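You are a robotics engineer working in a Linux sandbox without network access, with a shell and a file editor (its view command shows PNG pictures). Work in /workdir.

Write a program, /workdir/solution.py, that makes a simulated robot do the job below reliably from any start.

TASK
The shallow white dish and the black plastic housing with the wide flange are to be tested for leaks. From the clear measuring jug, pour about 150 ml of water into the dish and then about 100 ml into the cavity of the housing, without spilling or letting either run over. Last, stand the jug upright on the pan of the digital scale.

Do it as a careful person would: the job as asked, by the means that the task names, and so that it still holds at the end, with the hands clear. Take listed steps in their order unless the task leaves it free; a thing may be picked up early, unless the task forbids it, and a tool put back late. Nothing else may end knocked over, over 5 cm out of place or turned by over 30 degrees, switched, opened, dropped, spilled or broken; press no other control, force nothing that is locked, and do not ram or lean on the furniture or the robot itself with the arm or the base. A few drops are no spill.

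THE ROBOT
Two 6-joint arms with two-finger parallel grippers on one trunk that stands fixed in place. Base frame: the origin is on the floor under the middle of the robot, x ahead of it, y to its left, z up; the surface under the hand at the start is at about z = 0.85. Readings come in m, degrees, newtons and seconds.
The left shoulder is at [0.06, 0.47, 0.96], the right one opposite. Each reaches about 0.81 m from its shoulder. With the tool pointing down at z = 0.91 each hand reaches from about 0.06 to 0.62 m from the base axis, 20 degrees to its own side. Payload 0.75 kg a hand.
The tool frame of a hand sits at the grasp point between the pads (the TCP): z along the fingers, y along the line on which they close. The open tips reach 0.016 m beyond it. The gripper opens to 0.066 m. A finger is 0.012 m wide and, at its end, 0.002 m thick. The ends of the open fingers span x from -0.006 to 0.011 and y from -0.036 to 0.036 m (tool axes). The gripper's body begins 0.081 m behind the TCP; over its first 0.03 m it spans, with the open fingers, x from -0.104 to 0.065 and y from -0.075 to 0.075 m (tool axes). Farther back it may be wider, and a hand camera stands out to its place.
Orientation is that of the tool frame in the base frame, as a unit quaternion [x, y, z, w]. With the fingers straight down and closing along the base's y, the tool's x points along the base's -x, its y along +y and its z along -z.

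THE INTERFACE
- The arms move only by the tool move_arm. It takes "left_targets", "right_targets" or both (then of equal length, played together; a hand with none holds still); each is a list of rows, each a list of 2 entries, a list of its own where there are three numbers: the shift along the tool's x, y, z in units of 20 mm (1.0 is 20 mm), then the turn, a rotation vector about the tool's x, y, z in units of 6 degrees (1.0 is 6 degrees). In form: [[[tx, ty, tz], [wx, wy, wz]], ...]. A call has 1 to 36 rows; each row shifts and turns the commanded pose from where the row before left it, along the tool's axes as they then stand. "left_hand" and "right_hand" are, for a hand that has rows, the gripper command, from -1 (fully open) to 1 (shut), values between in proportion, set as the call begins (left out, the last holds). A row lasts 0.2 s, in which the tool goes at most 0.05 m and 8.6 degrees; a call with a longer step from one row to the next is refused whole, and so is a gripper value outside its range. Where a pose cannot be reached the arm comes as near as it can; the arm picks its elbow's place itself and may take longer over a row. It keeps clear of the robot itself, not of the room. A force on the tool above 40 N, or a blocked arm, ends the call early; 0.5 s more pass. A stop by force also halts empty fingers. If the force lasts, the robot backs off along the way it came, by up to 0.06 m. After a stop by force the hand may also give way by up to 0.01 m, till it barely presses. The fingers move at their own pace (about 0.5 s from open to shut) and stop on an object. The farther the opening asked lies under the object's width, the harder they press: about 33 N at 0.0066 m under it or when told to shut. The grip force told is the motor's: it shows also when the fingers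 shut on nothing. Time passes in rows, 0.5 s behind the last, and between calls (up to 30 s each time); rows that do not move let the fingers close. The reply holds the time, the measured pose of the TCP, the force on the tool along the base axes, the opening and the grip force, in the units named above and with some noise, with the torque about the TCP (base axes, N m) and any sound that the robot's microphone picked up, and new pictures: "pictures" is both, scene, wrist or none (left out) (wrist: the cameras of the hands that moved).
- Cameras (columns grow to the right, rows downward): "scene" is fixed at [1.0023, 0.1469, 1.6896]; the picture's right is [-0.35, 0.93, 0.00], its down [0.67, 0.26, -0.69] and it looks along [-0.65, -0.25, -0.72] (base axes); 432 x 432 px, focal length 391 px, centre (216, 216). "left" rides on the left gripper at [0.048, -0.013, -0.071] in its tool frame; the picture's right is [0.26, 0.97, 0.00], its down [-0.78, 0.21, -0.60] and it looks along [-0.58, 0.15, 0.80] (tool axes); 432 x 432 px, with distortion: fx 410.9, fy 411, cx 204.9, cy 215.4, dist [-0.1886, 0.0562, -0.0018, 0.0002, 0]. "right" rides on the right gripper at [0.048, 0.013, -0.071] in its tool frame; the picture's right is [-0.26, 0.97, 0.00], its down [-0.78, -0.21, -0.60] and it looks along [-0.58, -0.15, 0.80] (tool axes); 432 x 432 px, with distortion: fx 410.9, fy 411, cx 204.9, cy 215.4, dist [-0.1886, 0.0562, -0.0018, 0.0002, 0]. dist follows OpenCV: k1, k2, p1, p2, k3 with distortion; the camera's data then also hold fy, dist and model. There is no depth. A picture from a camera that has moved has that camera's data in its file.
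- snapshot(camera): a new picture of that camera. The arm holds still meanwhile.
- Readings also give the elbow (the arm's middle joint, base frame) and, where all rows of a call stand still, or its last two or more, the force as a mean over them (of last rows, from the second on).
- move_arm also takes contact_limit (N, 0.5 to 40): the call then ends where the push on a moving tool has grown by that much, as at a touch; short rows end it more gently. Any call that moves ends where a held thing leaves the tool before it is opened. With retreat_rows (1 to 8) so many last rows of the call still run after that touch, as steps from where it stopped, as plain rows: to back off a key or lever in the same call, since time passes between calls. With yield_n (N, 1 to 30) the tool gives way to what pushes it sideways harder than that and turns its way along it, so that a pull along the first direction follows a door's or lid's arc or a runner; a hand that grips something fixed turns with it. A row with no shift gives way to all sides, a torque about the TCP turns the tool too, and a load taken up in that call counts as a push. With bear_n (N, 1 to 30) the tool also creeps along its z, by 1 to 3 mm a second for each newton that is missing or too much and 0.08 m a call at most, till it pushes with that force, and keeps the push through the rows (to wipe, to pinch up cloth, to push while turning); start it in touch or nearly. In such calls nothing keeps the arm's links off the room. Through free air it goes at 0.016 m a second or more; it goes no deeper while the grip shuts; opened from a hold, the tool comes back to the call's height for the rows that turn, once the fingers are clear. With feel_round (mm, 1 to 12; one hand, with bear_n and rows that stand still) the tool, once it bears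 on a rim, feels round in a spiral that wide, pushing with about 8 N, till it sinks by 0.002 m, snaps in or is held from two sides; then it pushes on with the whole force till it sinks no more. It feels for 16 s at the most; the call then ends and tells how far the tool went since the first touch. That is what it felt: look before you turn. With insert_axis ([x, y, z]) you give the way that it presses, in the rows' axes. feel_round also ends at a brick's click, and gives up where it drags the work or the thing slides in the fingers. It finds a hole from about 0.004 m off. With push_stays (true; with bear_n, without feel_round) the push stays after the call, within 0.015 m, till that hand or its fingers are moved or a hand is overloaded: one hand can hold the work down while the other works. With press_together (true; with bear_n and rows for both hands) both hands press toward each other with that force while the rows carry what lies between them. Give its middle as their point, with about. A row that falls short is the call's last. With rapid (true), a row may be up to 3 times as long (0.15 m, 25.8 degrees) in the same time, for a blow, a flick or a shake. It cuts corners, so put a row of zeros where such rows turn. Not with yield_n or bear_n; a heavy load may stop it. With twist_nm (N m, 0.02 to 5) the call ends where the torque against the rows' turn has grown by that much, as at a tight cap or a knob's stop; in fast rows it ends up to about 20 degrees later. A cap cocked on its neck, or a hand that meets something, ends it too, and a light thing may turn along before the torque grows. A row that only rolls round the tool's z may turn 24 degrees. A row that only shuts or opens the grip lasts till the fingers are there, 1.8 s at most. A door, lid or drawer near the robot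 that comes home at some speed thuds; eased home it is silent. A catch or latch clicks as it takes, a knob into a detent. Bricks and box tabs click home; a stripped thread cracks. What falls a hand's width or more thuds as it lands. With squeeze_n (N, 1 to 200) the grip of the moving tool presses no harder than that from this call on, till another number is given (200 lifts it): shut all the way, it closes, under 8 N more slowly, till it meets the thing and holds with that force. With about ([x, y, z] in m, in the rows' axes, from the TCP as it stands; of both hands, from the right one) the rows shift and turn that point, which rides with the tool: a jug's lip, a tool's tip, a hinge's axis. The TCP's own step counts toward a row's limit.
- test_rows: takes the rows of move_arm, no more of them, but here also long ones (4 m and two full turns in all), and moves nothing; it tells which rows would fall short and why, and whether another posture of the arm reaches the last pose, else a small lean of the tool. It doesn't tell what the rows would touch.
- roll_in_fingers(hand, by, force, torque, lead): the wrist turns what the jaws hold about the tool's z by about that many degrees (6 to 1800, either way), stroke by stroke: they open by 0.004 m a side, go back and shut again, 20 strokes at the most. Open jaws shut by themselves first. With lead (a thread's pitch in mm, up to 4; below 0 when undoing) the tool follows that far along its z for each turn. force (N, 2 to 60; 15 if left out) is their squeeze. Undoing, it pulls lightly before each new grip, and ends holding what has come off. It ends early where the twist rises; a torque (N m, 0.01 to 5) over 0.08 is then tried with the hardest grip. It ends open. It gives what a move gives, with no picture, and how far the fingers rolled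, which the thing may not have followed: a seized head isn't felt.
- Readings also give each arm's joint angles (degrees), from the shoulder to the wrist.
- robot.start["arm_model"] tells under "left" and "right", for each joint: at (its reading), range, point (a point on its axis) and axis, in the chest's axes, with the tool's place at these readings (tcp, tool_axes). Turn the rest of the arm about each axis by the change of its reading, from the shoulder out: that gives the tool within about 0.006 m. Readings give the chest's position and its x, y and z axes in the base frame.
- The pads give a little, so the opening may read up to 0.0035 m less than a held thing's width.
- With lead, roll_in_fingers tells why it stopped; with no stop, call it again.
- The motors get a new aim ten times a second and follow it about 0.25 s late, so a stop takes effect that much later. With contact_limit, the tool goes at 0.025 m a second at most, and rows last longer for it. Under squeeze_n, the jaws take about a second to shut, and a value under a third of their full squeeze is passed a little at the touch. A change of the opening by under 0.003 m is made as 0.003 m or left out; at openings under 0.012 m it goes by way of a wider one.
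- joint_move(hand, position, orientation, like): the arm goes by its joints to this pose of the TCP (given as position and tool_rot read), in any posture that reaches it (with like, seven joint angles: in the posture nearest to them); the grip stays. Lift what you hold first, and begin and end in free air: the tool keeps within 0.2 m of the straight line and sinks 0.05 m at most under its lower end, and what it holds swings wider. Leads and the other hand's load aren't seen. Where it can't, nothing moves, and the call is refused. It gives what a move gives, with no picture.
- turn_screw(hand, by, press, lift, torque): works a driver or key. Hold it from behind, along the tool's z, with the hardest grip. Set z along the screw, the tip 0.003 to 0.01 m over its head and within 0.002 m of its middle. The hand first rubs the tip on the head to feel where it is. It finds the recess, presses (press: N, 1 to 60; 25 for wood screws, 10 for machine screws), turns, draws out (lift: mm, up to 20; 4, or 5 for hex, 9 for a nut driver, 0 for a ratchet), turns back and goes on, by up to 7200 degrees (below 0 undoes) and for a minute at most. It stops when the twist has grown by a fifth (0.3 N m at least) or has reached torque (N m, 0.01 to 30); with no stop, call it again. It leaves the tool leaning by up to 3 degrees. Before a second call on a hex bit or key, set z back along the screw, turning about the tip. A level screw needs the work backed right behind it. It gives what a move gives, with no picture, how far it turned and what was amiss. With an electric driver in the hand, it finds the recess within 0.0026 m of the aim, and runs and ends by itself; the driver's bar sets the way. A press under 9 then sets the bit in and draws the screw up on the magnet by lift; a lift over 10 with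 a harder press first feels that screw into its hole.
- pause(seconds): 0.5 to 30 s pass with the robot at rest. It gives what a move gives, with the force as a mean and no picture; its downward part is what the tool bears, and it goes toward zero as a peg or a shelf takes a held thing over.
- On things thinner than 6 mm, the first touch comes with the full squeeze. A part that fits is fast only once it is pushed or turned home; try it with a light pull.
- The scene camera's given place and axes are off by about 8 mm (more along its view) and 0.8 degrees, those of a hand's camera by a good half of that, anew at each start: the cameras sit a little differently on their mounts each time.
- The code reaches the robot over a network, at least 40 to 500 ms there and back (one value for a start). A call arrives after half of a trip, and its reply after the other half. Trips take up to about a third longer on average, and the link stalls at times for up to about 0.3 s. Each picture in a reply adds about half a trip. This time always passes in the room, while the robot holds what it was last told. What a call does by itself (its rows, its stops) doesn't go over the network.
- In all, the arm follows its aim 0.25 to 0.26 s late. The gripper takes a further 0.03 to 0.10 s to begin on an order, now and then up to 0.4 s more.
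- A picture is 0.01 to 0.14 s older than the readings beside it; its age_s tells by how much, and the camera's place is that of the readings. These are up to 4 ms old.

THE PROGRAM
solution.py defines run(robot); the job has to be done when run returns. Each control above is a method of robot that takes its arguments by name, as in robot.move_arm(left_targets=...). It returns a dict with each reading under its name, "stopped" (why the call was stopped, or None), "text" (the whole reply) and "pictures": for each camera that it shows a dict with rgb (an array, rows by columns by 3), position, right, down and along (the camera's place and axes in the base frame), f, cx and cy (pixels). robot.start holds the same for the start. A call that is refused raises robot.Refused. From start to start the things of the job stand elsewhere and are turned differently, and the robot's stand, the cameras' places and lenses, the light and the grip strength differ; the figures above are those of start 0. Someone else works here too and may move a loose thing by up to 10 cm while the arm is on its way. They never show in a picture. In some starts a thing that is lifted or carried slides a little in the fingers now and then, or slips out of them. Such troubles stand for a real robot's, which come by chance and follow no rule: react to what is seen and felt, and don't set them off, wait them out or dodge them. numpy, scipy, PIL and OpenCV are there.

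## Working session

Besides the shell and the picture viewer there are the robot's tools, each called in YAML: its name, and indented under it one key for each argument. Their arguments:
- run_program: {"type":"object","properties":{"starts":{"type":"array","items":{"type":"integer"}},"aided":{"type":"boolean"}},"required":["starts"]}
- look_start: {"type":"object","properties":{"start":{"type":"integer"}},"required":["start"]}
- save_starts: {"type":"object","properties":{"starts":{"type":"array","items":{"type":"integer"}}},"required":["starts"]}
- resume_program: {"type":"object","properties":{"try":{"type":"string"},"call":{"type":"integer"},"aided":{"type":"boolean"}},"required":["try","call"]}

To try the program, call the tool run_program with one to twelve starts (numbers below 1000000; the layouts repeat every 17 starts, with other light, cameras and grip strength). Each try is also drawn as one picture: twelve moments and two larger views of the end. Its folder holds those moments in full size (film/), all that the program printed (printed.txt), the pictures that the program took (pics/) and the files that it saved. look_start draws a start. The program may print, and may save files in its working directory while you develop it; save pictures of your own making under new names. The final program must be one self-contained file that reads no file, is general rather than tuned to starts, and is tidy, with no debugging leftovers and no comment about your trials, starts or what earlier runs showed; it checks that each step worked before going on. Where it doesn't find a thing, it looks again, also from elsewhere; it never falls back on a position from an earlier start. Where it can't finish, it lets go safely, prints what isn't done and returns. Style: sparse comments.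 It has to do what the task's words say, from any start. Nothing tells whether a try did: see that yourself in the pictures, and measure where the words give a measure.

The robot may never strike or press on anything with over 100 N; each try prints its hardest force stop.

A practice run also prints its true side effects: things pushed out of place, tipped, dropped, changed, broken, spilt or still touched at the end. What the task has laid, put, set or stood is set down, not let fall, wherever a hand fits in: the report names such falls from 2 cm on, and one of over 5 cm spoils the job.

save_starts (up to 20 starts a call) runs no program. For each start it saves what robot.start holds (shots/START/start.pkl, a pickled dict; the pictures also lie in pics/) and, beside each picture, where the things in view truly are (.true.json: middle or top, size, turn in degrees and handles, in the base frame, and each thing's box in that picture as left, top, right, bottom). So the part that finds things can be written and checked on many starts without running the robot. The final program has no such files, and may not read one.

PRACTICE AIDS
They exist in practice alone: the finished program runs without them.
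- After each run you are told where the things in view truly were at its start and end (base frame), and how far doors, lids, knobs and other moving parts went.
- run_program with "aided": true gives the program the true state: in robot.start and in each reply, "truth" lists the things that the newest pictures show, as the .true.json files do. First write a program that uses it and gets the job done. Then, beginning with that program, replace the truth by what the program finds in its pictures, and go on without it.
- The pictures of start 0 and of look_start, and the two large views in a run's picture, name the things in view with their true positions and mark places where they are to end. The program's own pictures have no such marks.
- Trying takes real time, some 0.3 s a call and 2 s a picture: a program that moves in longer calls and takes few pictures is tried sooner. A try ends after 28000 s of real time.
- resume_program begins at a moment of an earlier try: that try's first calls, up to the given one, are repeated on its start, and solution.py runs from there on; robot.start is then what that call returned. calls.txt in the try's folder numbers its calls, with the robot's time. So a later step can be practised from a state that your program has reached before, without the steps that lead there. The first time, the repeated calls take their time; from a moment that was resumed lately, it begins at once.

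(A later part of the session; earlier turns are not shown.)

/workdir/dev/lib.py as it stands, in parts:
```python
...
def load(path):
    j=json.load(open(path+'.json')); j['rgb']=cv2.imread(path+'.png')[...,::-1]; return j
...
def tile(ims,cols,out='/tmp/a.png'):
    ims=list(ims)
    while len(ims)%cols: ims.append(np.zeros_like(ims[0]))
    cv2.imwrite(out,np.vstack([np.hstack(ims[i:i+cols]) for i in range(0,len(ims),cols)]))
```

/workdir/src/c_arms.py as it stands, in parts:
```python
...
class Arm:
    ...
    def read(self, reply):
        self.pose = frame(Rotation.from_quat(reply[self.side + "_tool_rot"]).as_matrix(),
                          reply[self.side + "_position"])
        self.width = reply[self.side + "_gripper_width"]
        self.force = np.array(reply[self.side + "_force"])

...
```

```bash
cd /workdir && cat dev/aid.py dev/e6.py dev/lib.py /tmp/j.py dev/fake.py /tmp/f.py
```

```text
import pickle
np.set_printoptions(precision=4, suppress=True, linewidth=200)
LOG=[]
def snap(robot,cam,tag,arms):
    r=robot.snapshot(camera=cam)
    LOG.append(dict(tag=tag,cam=cam,pic=r['pictures'][cam],truth=r.get('truth'),poses={a.side:a.pose.copy() for a in arms}))
    return r
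def dump(): pickle.dump(LOG,open('log.pkl','wb'))
def thing(r,name):
    t=r['truth']
    if isinstance(t,dict): t=t['things']
    t=[x for x in t if x['name']==name]
    return t[0] if t else None
def true_jug(r):
    t=thing(r,'measuring jug'); R=rot_z(t['yaw']); c=np.array(t['centre']); c[2]-=0.072
    return frame(R,c+R@[-0.015,0,0])
def span(sgn,lean,depth=0.036):
    return frame(rot_x(lean)@rot_z(90*sgn)@DOWN,[0.078,0,0.145-depth])
LIP=np.array([-0.071,0,0.144])
def pour_pose(lip,head,th):
    R=rot_z(head+180)@rot_y(-np.asarray(th,float))
    return frame(R,np.asarray(lip)-R@LIP)
def look(side,cam,at,down=(0,0,1)):
    cam=np.array(cam,float); z=unit(np.array(at,float)-cam); y=np.array(down,float); y=unit(y-z*(y@z))
    return frame(np.array([np.cross(y,z),y,z]).T,cam)@inv(CAMERA[side])
def travel(arm,goal):
    a,b=joints(arm.side,arm.aim),joints(arm.side,goal)
    assert leeway(b)>-10,b
    P=links(arm.side,a+np.linspace(0,1,41)[:,None]*(b-a))[2]
    n=int(np.ceil(40*max(max(distance(p,q)[0]/0.04,distance(p,q)[1]/7.5) for p,q in zip(P,P[1:]))))+1
    arm.follow(links(arm.side,a+np.linspace(0,1,n+1)[1:,None]*(b-a))[2])
def carry(arm,G,J0,J1):
    best=None
    y0,y1=heading(J0[:3,0]),heading(J1[:3,0]); d=wrap(y1-y0)
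    for dy in (d,d-360*np.sign(d)):
        n=int(1.5*max(abs(dy)/5,norm(J1[:3,3]-J0[:3,3])/0.018))+2
        s=np.arange(1,n+1)/n; s=s*s*(3-2*s)
        R=rot_z(y0+s*dy); piv=np.array([0.05,0,0])
        P=frame(R,apply(J0,piv)+s[:,None]*(apply(J1,piv)-apply(J0,piv))-R@piv)@G
        q=joints(arm.side,P); m=leeway(q).min()-(np.abs(np.diff(q,axis=0)).max()>60)*200
        if best is None or m>best[0]: best=(m,P)
    print('carry margin',best[0]); assert best[0]>-12
    arm.follow(best[1])
def pinch(phi,lean,flip=1,depth=0.02):
    s=np.sign(phi); R=rot_z(phi)@rot_y(4.3)@rot_x(-s*lean)@rot_z(-90*s*flip)@DOWN
    return frame(R,rot_z(phi)@[0.0585-depth*0.075,0,0.145-depth]+(depth/np.cos(np.radians(lean))-0.016)*R[:,2])
def run(robot):
    R=Arm(robot,'right'); L=Arm(robot,'left'); arms=(R,L); other={R:L,L:R}
    r0=robot.start; dish=np.array(thing(r0,'weighing dish')['centre']); hous=np.array(thing(r0,'plastic housing')['centre']); pan=np.array(thing(r0,'digital scale pan')['top'])
    S=dict(J=true_jug(r0),held=None,G=None)
    def room(a,jug=True,alone=False):
        dr=[(*dish[:2],0.094,0.872),(*hous[:2],0.075,0.95),(pan[0],pan[1]-0.018,0.13,0.87)]
        o=other[a]; balls=[] if alone else list(np.c_[arm_hull(o.side,joints(o.side,o.aim)),LINK_RADII])
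        if S['held'] is None and jug: dr.append((*apply(S['J'],[0.015,0,0])[:2],0.085,S['J'][2,3]+0.145))
        if S['held'] is o: balls+=[(*apply(o.aim@inv(S['G']),[0,0,z]),0.075) for z in (0.04,0.11)]
        return Room(a.side,dr,balls)
    def trav(a,goal,**k):
        rm=room(a); c=route(joints(a.side,a.aim),[joints(a.side,goal)],np.array([15,20,20,20,20,20.]),rm.safety)
        a.follow(paced(lambda s:links(a.side,bezier(c,s))[2],0.045,8),**k)
    def carry(a,Jg):
        G=S['G']; rm=room(a); s0=state_of(a.aim@inv(G)); s1=state_of(Jg); s1[3]=s0[3]+wrap(s1[3]-s0[3]); s2=s1.copy(); s2[3]-=360*np.sign(s1[3]-s0[3])
        def safe(st):
            J=jug_at(st); return np.minimum(rm.safety_along(J@G,J),(max(s0[5],s1[5])+16-np.abs(st[...,5]))/15)
        c=route(s0,[s1,s2],np.array([.08,.08,.05,30,1e-3,10]),safe); print('carry',safe(bezier(c,np.linspace(0,1,25))).min())
        a.follow(paced(lambda s:jug_at(bezier(c,s))@G,0.025,6))
    def rep(a,tag,r=None):
        r=r or robot.pause(seconds=0.5); t=thing(r,'measuring jug'); Jn=a.pose@inv(S['G'])
        if t is None: print(tag,'no truth'); return r
        print(tag,'c',t['centre'],'yaw',t['yaw'],'tilt',t['tilt'],'h',np.round(np.array(t['handles'][0])-t['centre'],3),'| nom',apply(Jn,[0.015,0,0.072]).round(3),'yaw %.0f tilt %.1f'%(heading(Jn[:3,0]),angle_between(Jn[:3,2],[0,0,1])),'w',a.width); return r
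    def pour_poses(c,top,rad,short,head,th):
        t=np.radians(th); dep=(0.144*np.cos(t)-0.02*np.sin(t))*np.minimum(1,rad/(0.144*np.sin(t)))
        return pour_pose(np.r_[c[:2],0]+short+np.c_[0*th,0*th,top+0.022+np.maximum(dep,0.005)],head,th)
    def plan(a,c,top,rad,grips):
        best=(-99,)
        for G in grips:
            for head in range(0,360,10):
                short=0.015*unit(np.r_[SHOULDER[a.side][:2]-c[:2],0]) if rad>0.1 else -0.012*toward(head)
                P=pour_poses(c,top,rad,short,head,np.arange(52,84,4.)); s=room(a,False,True).safety_along(P@G,P); s=s.min()+0.3*s.mean()
                if s>best[0]: best=(s,G,head,short)
        print('plan',best[0],best[2]); return best[1:]
    def pick(a,G):
        T=S['J']@G; up=shifted(T,[0,0,0.07]); trav(a,up,**{a.side+'_hand':-0.5}); a.settle(up,tries=1)
        a.line(shifted(a.aim,[0,0,-0.07]),0.015); a.follow([a.aim]*4,**{a.side+'_hand':1}); S.update(held=a,G=G)
        a.line(shifted(a.aim,[0,0,0.065]),0.012); rep(a,'lifted')
    def put(a,J):
        carry(a,shifted(J,[0,0,0.05])); r=snap(robot,'scene','over',arms); t=thing(r,'measuring jug')
        a.line(shifted(a.aim,np.r_[(apply(J,[0.015,0,0])-t['centre'])[:2],J[2,3]-t['foot_top_z'][0]-0.014]),0.008); rep(a,'down')
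        a.grip(0.05); a.line(shifted(a.aim,[0,0,0.08])); r=rep(a,'free'); S.update(held=None,J=true_jug(r))
    def view(a,at,P,want,dist=(0.36,0.42),els=(25,35,45)):
        c=np.array([(az,el,d,ro) for az in range(0,360,10) for el in els for d in dist for ro in (-45,-20,0,20,45)])
        eye=at+c[:,2:3]*(rot_z(c[:,0])@rot_y(-c[:,1]))[...,0]; T=aimed(a.side,eye,at,c[:,3])
        s=room(a).safety(joints(a.side,T))-np.min(np.abs(wrap(c[:,:1]-np.array(want))),1)/60-np.abs(c[:,3])/200-c[:,2]
        s[room(a).safety(joints(a.side,T))<0.2]=-9
        i=np.argmax(s); print('view',c[i],s[i]); return T[i]
    def pour(a,c,top,rad,head,short,ths):
        o=other[a]; G=S['G']; PP=lambda th:pour_poses(c,top,rad,short,head,np.array([th],float))[0]
        carry(a,PP(50)); mid=apply(PP(65),[-0.02,0,0.09])-[0,0,0.02]
        trav(o,view(o,mid,None,[head+100,head-100])); rep(a,'hover',snap(robot,o.side,'hover',arms))
        t=thing(robot.pause(seconds=0.5),'measuring jug')
        ex=unit(np.array(t['handles'][0])-t['centre']); ez=np.r_[-unit(ex[:2])*np.sin(np.radians(t['tilt'])),np.cos(np.radians(t['tilt']))]
        ex=unit(ex-ez*(ex@ez)); lip=t['centre']+ex*(-0.086)+ez*0.072; off=apply(PP(50),LIP)-lip; dth=50-t['tilt']; print('lip off',off,dth)
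        for th in ths:
            a.line(shifted(PP(th+dth),off)@G,0.01,2.0); rep(a,'th %d'%th,snap(robot,o.side,'th%d'%th,arms))
            if th==ths[-1]: a.follow([a.aim]*10); rep(a,'end',snap(robot,o.side,'end',arms)); snap(robot,'scene','end',arms); snap(robot,a.side,'end',arms)
        a.line(shifted(PP(50),off)@G,0.015,4); rep(a,'back',snap(robot,o.side,'back',arms))
        trav(o,park(o))
    park=lambda a:frame(rot_z(0)@DOWN,[0.28,0.42*np.sign(SHOULDER[a.side][1]),1.15])
    def best_place(a,xyz,G,also=None):
        Js=frame(rot_z(np.arange(0,360,10.)),xyz); up=shifted(Js,[0,0,0.07]); s=room(a,False,True).safety(joints(a.side,up@G),up)
        if also: s=np.minimum(s,room(also[0],False,True).safety(joints(also[0].side,up@also[1])))
        s=s-0.002*np.abs(joints(a.side,up@G)[:,5]-joints(a.side,a.aim)[5]); s=np.nan_to_num(s,nan=-9)
        print('place',s.max()); return Js[np.argmax(s)] if s.max()>-0.1 else None
    trav(L,park(L))
    grips=[G for G in (rim_grip(p,l) for p in (-34,34) for l in (0,15)) if room(R,False).safety(joints('right',shifted(S['J']@G,[0,0,0.07])))>0.2]
    G,head,short=plan(R,dish,0.872,0.2,grips)
    trav(R,view(R,apply(S['J'],[0,0,0.07]),None,[heading(S['J'][:3,0]@np.eye(3))+0*G[0,3]+heading(G[:3,0])],(0.33,),(55,65))); snap(robot,'right','look',arms)
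    pick(R,G)
    pour(R,dish,0.872,0.2,head,short,[58,62,66,70])
    GL,headL,shortL=plan(L,hous,0.95,0.09,[rim_grip(p,l) for p in (-34,34) for l in (0,)])
    put(R,best_place(R,[0.11,0,PLATE],G,(L,GL))); trav(R,park(R))
    trav(L,view(L,apply(S['J'],[0,0,0.07]),None,[heading((S['J']@GL)[:3,0])],(0.33,),(55,65))); snap(robot,'left','look',arms)
    pick(L,GL)
    pour(L,hous,0.95,0.09,headL,shortL,[66,70,74,77])
    J=best_place(L,pan,GL)
    put(L,J if J is not None else best_place(L,[0.11,0,PLATE],GL)); 
    trav(L,view(L,apply(S['J'],[0,-0.03,0.04]),None,[90],(0.35,),(55,65))); snap(robot,'left','final',arms); snap(robot,'scene','final',arms)
    dump()
import sys,glob,json,time,pickle
sys.path.insert(0,'/workdir/dev')
for f in ('a_geometry','b_vision','b2_things'): exec(compile(open(f'/workdir/src/{f}.py').read(),f,'exec'))
np.set_printoptions(precision=4,suppress=True,linewidth=200)
def load(path):
    j=json.load(open(path+'.json')); j['rgb']=cv2.imread(path+'.png')[...,::-1]; return j
def vw(path,shrink=1):
    p=load(path); v=View(p,path.split('_')[-1],shrink); v.rgb=p['rgb']; return v
def draw(v,S,model,k=2,crop=None,label=''):
    im=v.rgb[...,::-1].astype(np.float32); lo,hi=np.percentile(im,[1,92]); im=np.clip((im-lo)/(hi-lo)*220+15,0,255).astype(np.uint8)
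    im=cv2.resize(im,None,fx=k,fy=k,interpolation=cv2.INTER_CUBIC); kk=k*432/v.gray.shape[0]
    if S is not None:
        U=[]
        for C in model(apply(inv(S.pose),v.pose[:3,3]),*S.shape):
            uv,_,tr,vis,off=match(v,C,inv(v.pose)@S.pose,2.5); P=v.project(apply(inv(v.pose)@S.pose,C.points)); U.append(P)
            for p,t,o in zip(P,tr,off):
                if np.abs(p).max()<2000: cv2.circle(im,tuple(int(round(((c+.5)*kk-.5)*16)) for c in p),14,(0,255,0) if t>0.3 and abs(o)<1.1 else (0,0,255),-1,cv2.LINE_AA,4)
        if crop:
            U=np.vstack(U); c=((U.min(0)+U.max(0))/2*kk).astype(int).clip(crop//2,im.shape[0]-crop//2); im=im[c[1]-crop//2:c[1]+crop//2,c[0]-crop//2:c[0]+crop//2].copy()
    elif crop: im=cv2.resize(im,(crop,crop))
    cv2.putText(im,label,(4,16),0,0.55,(0,255,255),1,cv2.LINE_AA); return im
def tile(ims,cols,out='/tmp/a.png'):
    ims=list(ims)
    while len(ims)%cols: ims.append(np.zeros_like(ims[0]))
    cv2.imwrite(out,np.vstack([np.hstack(ims[i:i+cols]) for i in range(0,len(ims),cols)]))
exec(open('/workdir/dev/lib.py').read())
R='/workdir/runs/'
C=[('007_start13/pics/004_right',(0.333,-0.325,.85)),('007_start13/pics/051_left',(0.11,0,.833)),('007_start5/pics/003_right',(0.362,-0.303,.85)),('007_start5/pics/048_left',(0.10,0,.833)),('007_start9/pics/004_right',(0.372,-0.294,.85)),
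('003_start9/pics/002_right',(0.372,-0.294,.85)),('003_start9/pics/007_right',(0.372,-0.294,.85)),('003_start9/pics/009_right',(0.372,-0.294,.85)),('007_start13/pics/094_left',(0.323,-0.02,.868)),('007_start5/pics/091_left',(0.325,-0.03,.868)),('002_start0/pics/007_right',(0.468,-0.373,.85)),('002_start0/pics/012_right',(0.468,-0.373,.85))]
ims=[]
for f,c in C:
    v=vw(R+f); t=time.time(); r=find_rims(v,np.array(c),(0.08,0.08),3); t1=time.time(); S=fit_water(r[0],0.002); 
    print(f,'rim',[round(x.support[0],2) for x in r],(S.pose[:3,3]-c).round(3),'tilt',np.degrees(S.pose[:2,2]).round(1),np.degrees(r[0].pose[:2,2]).round(1),'yaw %.0f'%heading(S.pose[:3,0]),'h %.2f V %.0f'%(S.shape[0]*1000,volume_at(S.shape[0])),S.support.round(2),'%.1f %.1f'%(t1-t,time.time()-t1))
    ims.append(draw(v,S,jug_contours,1.7,440,f))
tile(ims,4)
import pickle,json,sys,time
class Fake:
    class Refused(Exception): pass
    def __init__(s,n):
        s.start=pickle.load(open(f'/workdir/shots/{n}/start.pkl','rb'))
        s.things={x['name']:x for c in ('left','right','scene') for x in json.load(open(f'/workdir/shots/{n}/pics/000_{c}.true.json'))['things']}
        s.start['truth']=list(s.things.values()); s.t=0; s.held=None
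        s.T={h:frame(Rotation.from_quat(s.start[h+'_tool_rot']).as_matrix(),s.start[h+'_position']) for h in('left','right')}
        s.J=true_jug(s.start); s.w={'left':.066,'right':.066}
    def reply(s):
        j=dict(s.things['measuring jug'],centre=apply(s.J,[0.015,0,0.072]).round(3).tolist(),yaw=round(heading(s.J[:3,0])),tilt=round(angle_between(s.J[:3,2],[0,0,1])),handles=[apply(s.J,[0.095,0,0.08])],foot_top_z=[state_of(s.J)[2],1])
        r=dict(stopped=None,text='',time_s=s.t,truth=[j]+[v for k,v in s.things.items() if k!='measuring jug'],pictures=s.start['pictures'])
        for h,T in s.T.items(): r.update({h+'_tool_rot':Rotation.from_matrix(T[:3,:3]).as_quat(),h+'_position':T[:3,3],h+'_gripper_width':s.w[h],h+'_force':[0,0,0],h+'_grip_force':0})
        return r
    def snapshot(s,camera): s.t+=0.4; return s.reply()
    def pause(s,seconds): s.t+=seconds+0.4; return s.reply()
    def move_arm(s,**k):
        for h in s.T:
            if h+'_hand' in k:
                if k[h+'_hand']>0.9: s.held=(h,inv(s.T[h])@s.J); s.w[h]=0.003
                else:
                    s.w[h]=0.033*(1-k[h+'_hand'])
                    if s.held and s.held[0]==h: s.held=None; s.J[2,3]+=0.014
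            rows=k.get(h+'_targets',[]); assert len(rows)<=36
            for t,w in rows:
                assert norm(t)<=2.5 and norm(w)*6<=8.6,(t,w)
                s.T[h]=s.T[h]@frame(turn(np.radians(w)*6),np.array(t)*0.02); s.t+=0.2
                q=joints(h,s.T[h])
                if not (np.all(q>=LOWEST) and np.all(q<=HIGHEST)): print('LIMIT',h,q)
            if s.held and s.held[0]==h: s.J=s.T[h]@s.held[1]
        s.t+=0.9; return s.reply()
import sys,os
os.chdir('/tmp')
exec(open('/workdir/solution.py').read()); exec(open('/workdir/dev/fake.py').read())
for n in sys.argv[1:]:
    print('=====',n); f=Fake(n); t=time.time(); run(f); print('robot time',f.t,'cpu',time.time()-t)
```

View /workdir/start0/pics/000_scene.png

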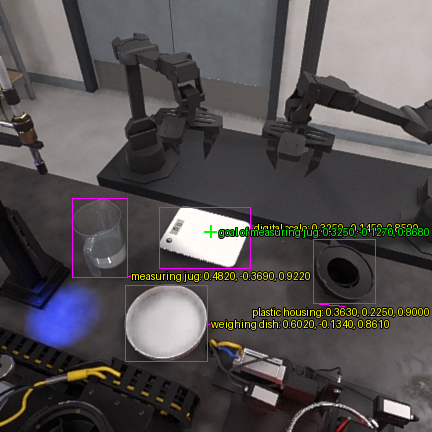

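```bash
cd /workdir && ls runs runs/007_start13 runs/007_start13/pics | tr '\n' ' ' && cat dev/mont.py && cat shots/3/pics/000_scene.true.json | head -c 3000 && python dev/mont.py /tmp/m.png 4 432 1 $(for i in 0 1 2 3 4 5 6 7 8 9 10 11; do echo shots/$i/pics/000_scene.png; done)
```

```text
runs: 002_start0 003_start9 004_start5 005_start5 006_start5 007_start13 007_start5 007_start9  runs/007_start13: calls.txt film film.png log.pkl pics printed.txt solution.py  runs/007_start13/pics: 000_left.json 000_left.png 000_right.json 000_right.png 000_scene.json 000_scene.png 004_right.json 004_right.png 018_left.json 018_left.png 021_left.json 021_left.png 024_left.json 024_left.png 026_left.json 026_left.png 028_left.json 028_left.png 031_left.json 031_left.png 032_scene.json 032_scene.png 033_right.json 033_right.png 035_left.json 035_left.png 040_scene.json 040_scene.png 051_left.json 051_left.png 065_right.json 065_right.png 068_right.json 068_right.png 071_right.json 071_right.png 073_right.json 073_right.png 075_right.json 075_right.png 078_right.json 078_right.png 079_scene.json 079_scene.png 080_left.json 080_left.png 082_right.json 082_right.png 086_scene.json 086_scene.png 094_left.json 094_left.png 095_scene.json 095_scene.png import sys,glob,os
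from PIL import Image, ImageDraw
def mont(files,out,cols=3,size=432,gamma=1.0):
    n=len(files); rows=(n+cols-1)//cols
    W=Image.new('RGB',(cols*size,rows*size))
    for i,f in enumerate(files):
        im=Image.open(f).convert('RGB').resize((size,size),Image.LANCZOS)
        if gamma!=1: im=im.point(lambda v:int(255*(v/255)**gamma))
        ImageDraw.Draw(im).text((3,3),os.path.basename(f),fill=(255,255,0))
        W.paste(im,((i%cols)*size,(i//cols)*size))
    W.save(out)
if __name__=='__main__':
    mont(sys.argv[5:],sys.argv[1],int(sys.argv[2]),int(sys.argv[3]),float(sys.argv[4]))
{"time_s": 0.0, "things": [{"name": "measuring jug", "centre": [0.356, -0.384, 0.922], "size": [0.173, 0.12, 0.145], "yaw": -155.0, "tilt": 0, "foot_top_z": [0.85, 0.995], "handles": [[0.283, -0.418, 0.93]], "box": [88, 147, 141, 216]}, {"name": "weighing dish", "centre": [0.553, -0.141, 0.861], "size": [0.188, 0.183, 0.022], "yaw": -81.0, "tilt": 0, "foot_top_z": [0.85, 0.872], "box": [64, 258, 146, 332]}, {"name": "plastic housing", "centre": [0.41, 0.171, 0.9], "size": [0.161, 0.144, 0.1], "yaw": -22.0, "tilt": 0, "foot_top_z": [0.85, 0.95], "box": [203, 304, 282, 380]}, {"name": "digital scale pan", "top": [0.325, -0.13, 0.868], "size": [0.146, 0.14], "yaw": 0.0}, {"name": "digital scale tare button", "centre": [0.38, -0.234, 0.869], "handles": [[0.38, -0.234, 0.871]], "moves": "slides", "axis": [0.0, 0.0, -1.0], "now": -0.0, "shut_open": [0.0, 0.002], "box": [142, 228, 149, 234]}, {"name": "digital scale", "centre": [0.325, -0.148, 0.859], "size": [0.17, 0.22, 0.018], "yaw": 0.0, "tilt": 0, "foot_top_z": [0.85, 0.868], "box": [134, 203, 232, 284]}]}
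```

View /tmp/m.png

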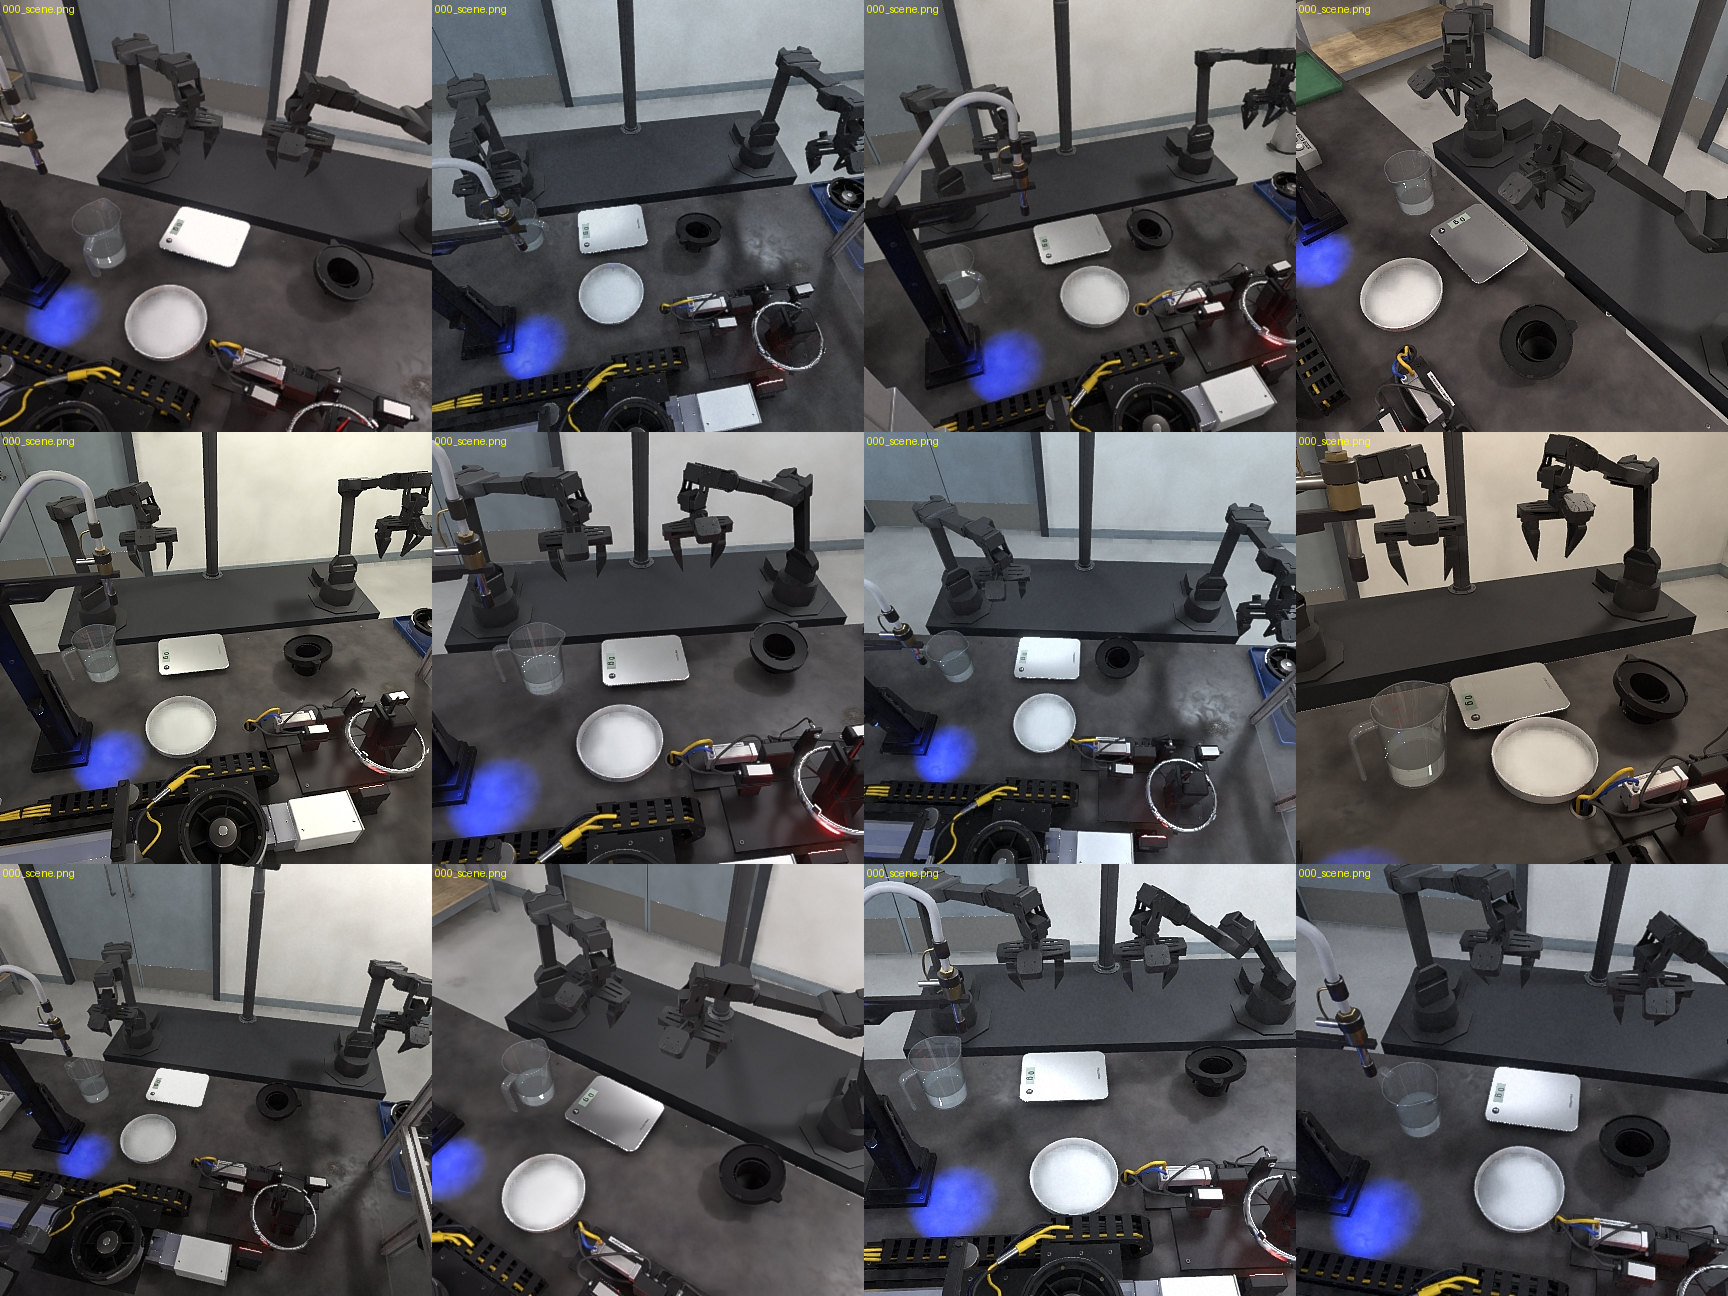

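```bash
cd /workdir && python dev/mont.py /tmp/m2.png 4 432 0.8 $(for i in 004_right 018_left 024_left 028_left 032_scene 051_left 065_right 071_right 075_right 078_right 080_left 094_left; do echo runs/007_start13/pics/$i.png; done); cat runs/007_start13/printed.txt
```

```text
plan 1.1253992049455217 290
view [ 30.    55.     0.33 -20.  ] 0.489182423514737
lifted c [0.33, -0.346, 0.968] yaw -100.0 tilt 4 h [-0.014 -0.078  0.012] | nom [ 0.327 -0.342  0.978] yaw -100 tilt 2.0 w 0.0025
carry 0.17255196497439443
view [190.    25.     0.36 -20.  ] 0.54
hover c [0.479, 0.033, 0.969] yaw 108.0 tilt 47 h [-0.016  0.047  0.064] | nom [0.483 0.028 0.981] yaw 109 tilt 49.1 w 0.0025
lip off [0.0098 0.0003 0.016 ] 3
th 58 c [0.49, 0.031, 0.986] yaw 108.0 tilt 58 h [-0.011  0.035  0.072] | nom [0.497 0.024 0.999] yaw 110 tilt 60.4 w 0.0025
th 62 c [0.49, 0.03, 0.984] yaw 108.0 tilt 62 h [-0.009  0.03   0.075] | nom [0.498 0.023 0.997] yaw 110 tilt 64.4 w 0.0025
th 66 c [0.491, 0.028, 0.982] yaw 108.0 tilt 66 h [-0.008  0.025  0.076] | nom [0.5   0.02  0.995] yaw 110 tilt 68.1 w 0.0025
th 70 c [0.491, 0.025, 0.979] yaw 107.0 tilt 70 h [-0.006  0.02   0.078] | nom [0.501 0.016 0.992] yaw 110 tilt 72.5 w 0.0025
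end c [0.491, 0.025, 0.978] yaw 107.0 tilt 70 h [-0.006  0.019  0.078] | nom [0.501 0.016 0.991] yaw 110 tilt 72.6 w 0.0025
back c [0.491, 0.033, 0.989] yaw 108.0 tilt 48 h [-0.015  0.046  0.065] | nom [0.496 0.028 1.001] yaw 109 tilt 50.0 w 0.0025
plan 1.1922734960714962 200
place 0.9965175453559834
carry 0.6724933783213298
down c [0.095, 0.004, 0.909] yaw 170.0 tilt 1 h [-0.08   0.014  0.005] | nom [0.091 0.004 0.917] yaw 170 tilt 0.3 w 0.0025
free c [0.096, 0.003, 0.905] yaw 170.0 tilt 0 h [-0.079  0.015  0.008] | nom [0.089 0.002 0.979] yaw 170 tilt 2.2 w 0.0498
view [350.    65.     0.33  20.  ] -0.3633333333333334
lifted c [0.088, -0.001, 0.957] yaw 167.0 tilt 3 h [-0.078  0.019  0.011] | nom [0.096 0.004 0.959] yaw 170 tilt 1.2 w 0.0025
carry 0.7493178049723308
view [280.    25.     0.36 -45.  ] 0.04892233086504283
hover c [0.433, 0.294, 1.038] yaw 16.0 tilt 47 h [0.048 0.014 0.064] | nom [0.437 0.294 1.046] yaw 19 tilt 48.8 w 0.0025
lip off [ 0.0071 -0.0037  0.0108] 3
th 66 c [0.428, 0.29, 1.041] yaw 14.0 tilt 64 h [0.027 0.006 0.075] | nom [0.431 0.288 1.052] yaw 19 tilt 67.7 w 0.0025
th 70 c [0.424, 0.291, 1.041] yaw 13.0 tilt 68 h [0.023 0.004 0.078] | nom [0.428 0.287 1.053] yaw 20 tilt 71.9 w 0.0025
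th 74 c [0.42, 0.291, 1.044] yaw 14.0 tilt 72 h [0.017 0.003 0.079] | nom [0.423 0.286 1.057] yaw 22 tilt 75.7 w 0.0025
th 77 c [0.416, 0.292, 1.047] yaw 12.0 tilt 75 h [0.013 0.002 0.079] | nom [0.419 0.285 1.061] yaw 25 tilt 79.1 w 0.0025
end c [0.416, 0.292, 1.046] yaw 12.0 tilt 75 h [0.013 0.002 0.08 ] | nom [0.418 0.286 1.06 ] yaw 24 tilt 79.1 w 0.0025
back c [0.437, 0.292, 1.056] yaw 17.0 tilt 47 h [0.047 0.014 0.064] | nom [0.44  0.293 1.063] yaw 20 tilt 49.5 w 0.0023
place 0.9479229145980366
carry 0.7409294446309408
down c [0.336, -0.008, 0.942] yaw 37.0 tilt 3 h [0.064 0.049 0.004] | nom [ 0.342 -0.002  0.941] yaw 40 tilt 0.8 w 0.0025
free c [0.335, -0.011, 0.94] yaw 36.0 tilt 0 h [0.065 0.048 0.008] | nom [ 0.34  -0.001  1.013] yaw 40 tilt 0.5 w 0.0504
view [90.   55.    0.35 20.  ] 0.55
```

View /tmp/m2.png

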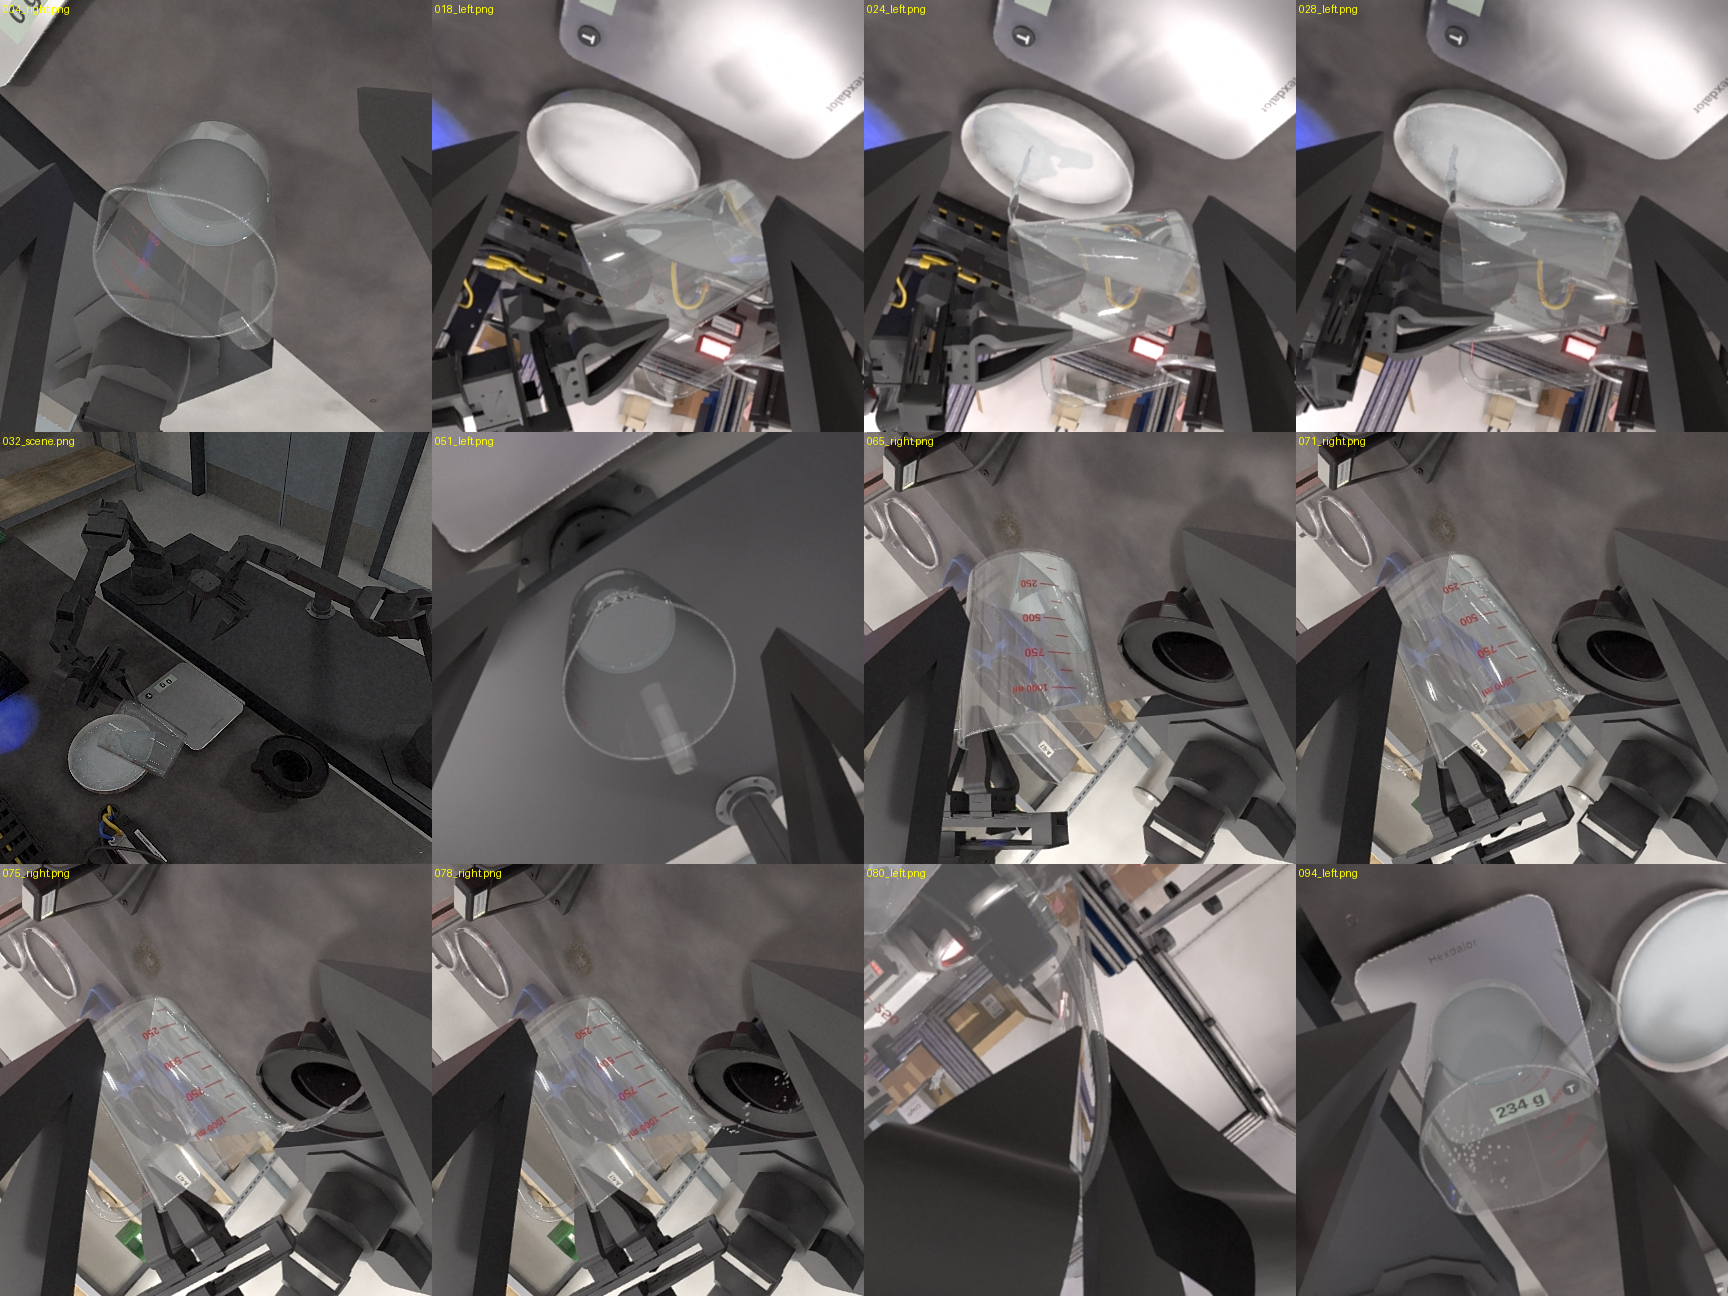

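```bash
cd /workdir && cat > /tmp/h.py <<'EOF'
exec(open('/workdir/dev/lib.py').read())
ims=[]
for n in range(20):
    for c in ('left','right','scene'):
        p=f'/workdir/shots/{n}/pics/000_{c}'
        T=[t for t in json.load(open(p+'.true.json'))['things'] if t['name']=='plastic housing']
        if not T or 'box' not in T[0]: continue
        b=T[0]['box']; 
        if c!='scene': print(n,c,b)
        if b[2]-b[0]<45 or b[3]-b[1]<45: continue
        im=cv2.imread(p+'.png'); cx,cy=(b[0]+b[2])//2,(b[1]+b[3])//2; r=int(max(b[2]-b[0],b[3]-b[1])*0.62)
        im=cv2.copyMakeBorder(im,200,200,200,200,cv2.BORDER_REPLICATE)[cy-r+200:cy+r+200,cx-r+200:cx+r+200].astype(np.float32)
        im=np.clip(im/np.percentile(im,70),0,2)**0.7*150
        im=cv2.resize(im.clip(0,255).astype(np.uint8),(260,260),interpolation=cv2.INTER_CUBIC); cv2.putText(im,f'{n}{c}',(3,14),0,.5,(0,255,255)); ims.append(im)
tile(ims[:30],6)
EOF
python /tmp/h.py
```

```text
0 left [302, 106, 446, 265]
3 left [179, 134, 360, 278]
5 left [306, 89, 447, 221]
7 left [192, 227, 340, 347]
9 left [320, 92, 446, 252]
10 left [286, 55, 446, 246]
11 left [84, 137, 259, 315]
12 left [235, 116, 409, 286]
13 left [354, 56, 446, 251]
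14 left [-33, -4, 4, 93]
15 left [349, 120, 446, 271]
17 left [319, 104, 446, 270]
18 left [165, 108, 347, 280]
19 left [129, 110, 309, 274]
```

View /tmp/a.png

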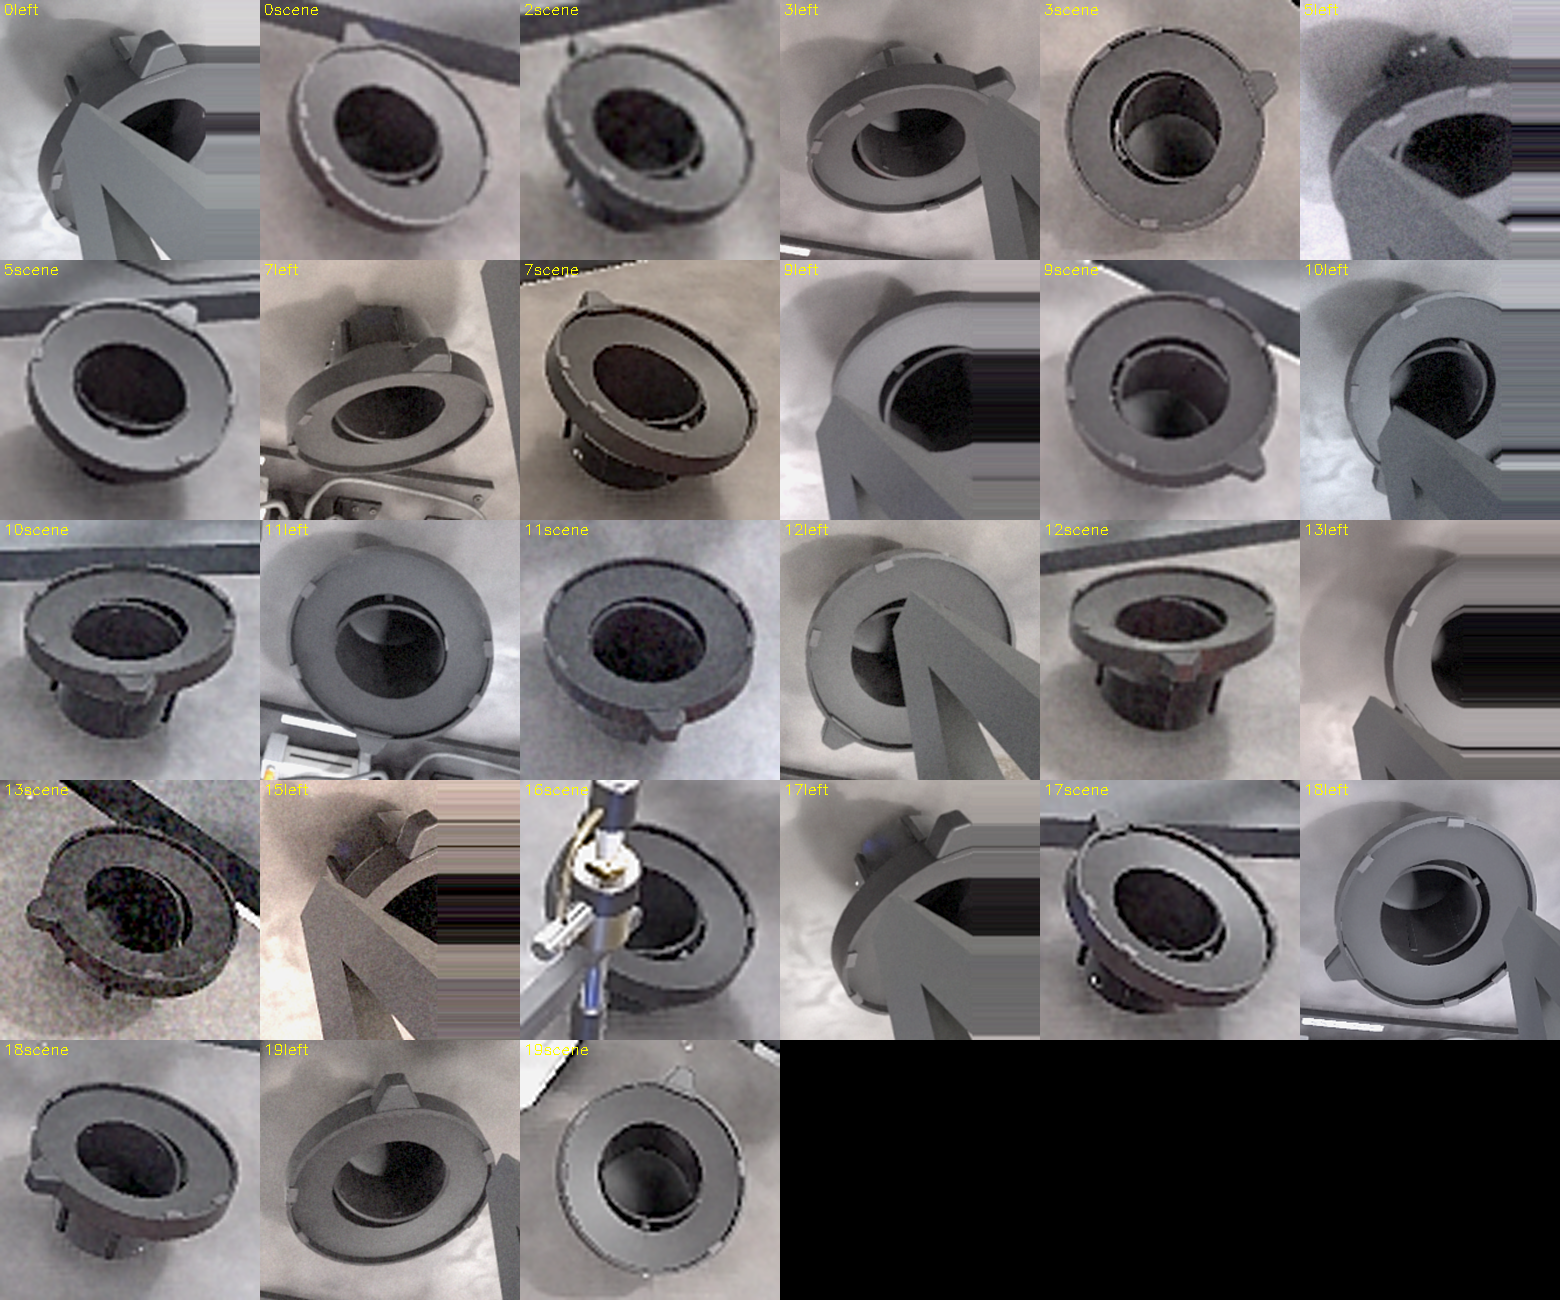

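```bash
cd /workdir && cat > /tmp/h.py <<'EOF'
exec(open('/workdir/dev/lib.py').read())
ims=[]
for name in ('digital scale','weighing dish'):
  k=0
  for n in range(20):
    for c in ('left','right'):
        p=f'/workdir/shots/{n}/pics/000_{c}'
        T=[t for t in json.load(open(p+'.true.json'))['things'] if t['name']==name]
        if not T or 'box' not in T[0]: continue
        b=T[0]['box']
        if min(b)<-12 or max(b)>445 or k>=4: continue
        k+=1
        im=cv2.imread(p+'.png'); cv2.putText(im,f'{n}{c}',(3,14),0,.5,(0,255,255)); ims.append(im)
tile(ims,4)
for n in range(17):
    T={t['name']:t for c in ('left','right','scene') for t in json.load(open(f'/workdir/shots/{n}/pics/000_{c}.true.json'))['things']}
    print(n,*[ (T[k]['centre'][:2],T[k]['yaw']) for k in ('measuring jug','weighing dish','plastic housing','digital scale')])
EOF
python /tmp/h.py
```

```text
0 ([0.482, -0.369], 17.0) ([0.602, -0.134], 88.0) ([0.363, 0.225], 31.0) ([0.325, -0.145], 0.0)
1 ([0.324, -0.396], 60.0) ([0.553, -0.159], -89.0) ([0.416, 0.126], 125.0) ([0.325, -0.135], 0.0)
2 ([0.443, -0.46], 47.0) ([0.549, -0.12], -96.0) ([0.4, 0.102], 15.0) ([0.325, -0.125], 0.0)
3 ([0.356, -0.384], -155.0) ([0.553, -0.141], -81.0) ([0.41, 0.171], -22.0) ([0.325, -0.148], 0.0)
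4 ([0.356, -0.437], -60.0) ([0.598, -0.196], -49.0) ([0.432, 0.207], 178.0) ([0.325, -0.14], 0.0)
5 ([0.364, -0.318], -81.0) ([0.57, -0.125], -17.0) ([0.37, 0.298], -46.0) ([0.325, -0.047], 0.0)
6 ([0.382, -0.427], -87.0) ([0.563, -0.099], 170.0) ([0.355, 0.13], -85.0) ([0.325, -0.111], 0.0)
7 ([0.504, -0.264], -73.0) ([0.561, -0.034], -90.0) ([0.504, 0.206], 0.0) ([0.375, -0.039], 0.0)
8 ([0.405, -0.527], -102.0) ([0.567, -0.241], 148.0) ([0.37, 0.179], -98.0) ([0.325, -0.205], 0.0)
9 ([0.387, -0.292], 6.0) ([0.596, -0.081], -100.0) ([0.346, 0.32], -118.0) ([0.325, -0.066], 0.0)
10 ([0.377, -0.451], -44.0) ([0.62, -0.129], -49.0) ([0.362, 0.223], 168.0) ([0.325, -0.148], 0.0)
11 ([0.417, -0.421], -114.0) ([0.562, -0.151], 89.0) ([0.458, 0.076], -175.0) ([0.325, -0.148], 0.0)
12 ([0.43, -0.274], -148.0) ([0.511, -0.027], -90.0) ([0.397, 0.226], 156.0) ([0.325, -0.032], 0.0)
13 ([0.33, -0.34], -100.0) ([0.534, -0.063], -176.0) ([0.322, 0.255], 144.0) ([0.325, -0.03], 0.0)
14 ([0.38, -0.4], -72.0) ([0.638, -0.21], 119.0) ([0.366, 0.224], -58.0) ([0.325, -0.156], 0.0)
15 ([0.399, -0.28], -156.0) ([0.581, -0.032], 179.0) ([0.358, 0.301], 36.0) ([0.325, 0.025], 0.0)
16 ([0.385, -0.459], 113.0) ([0.585, -0.2], -179.0) ([0.435, 0.08], -24.0) ([0.325, -0.142], 0.0)
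```

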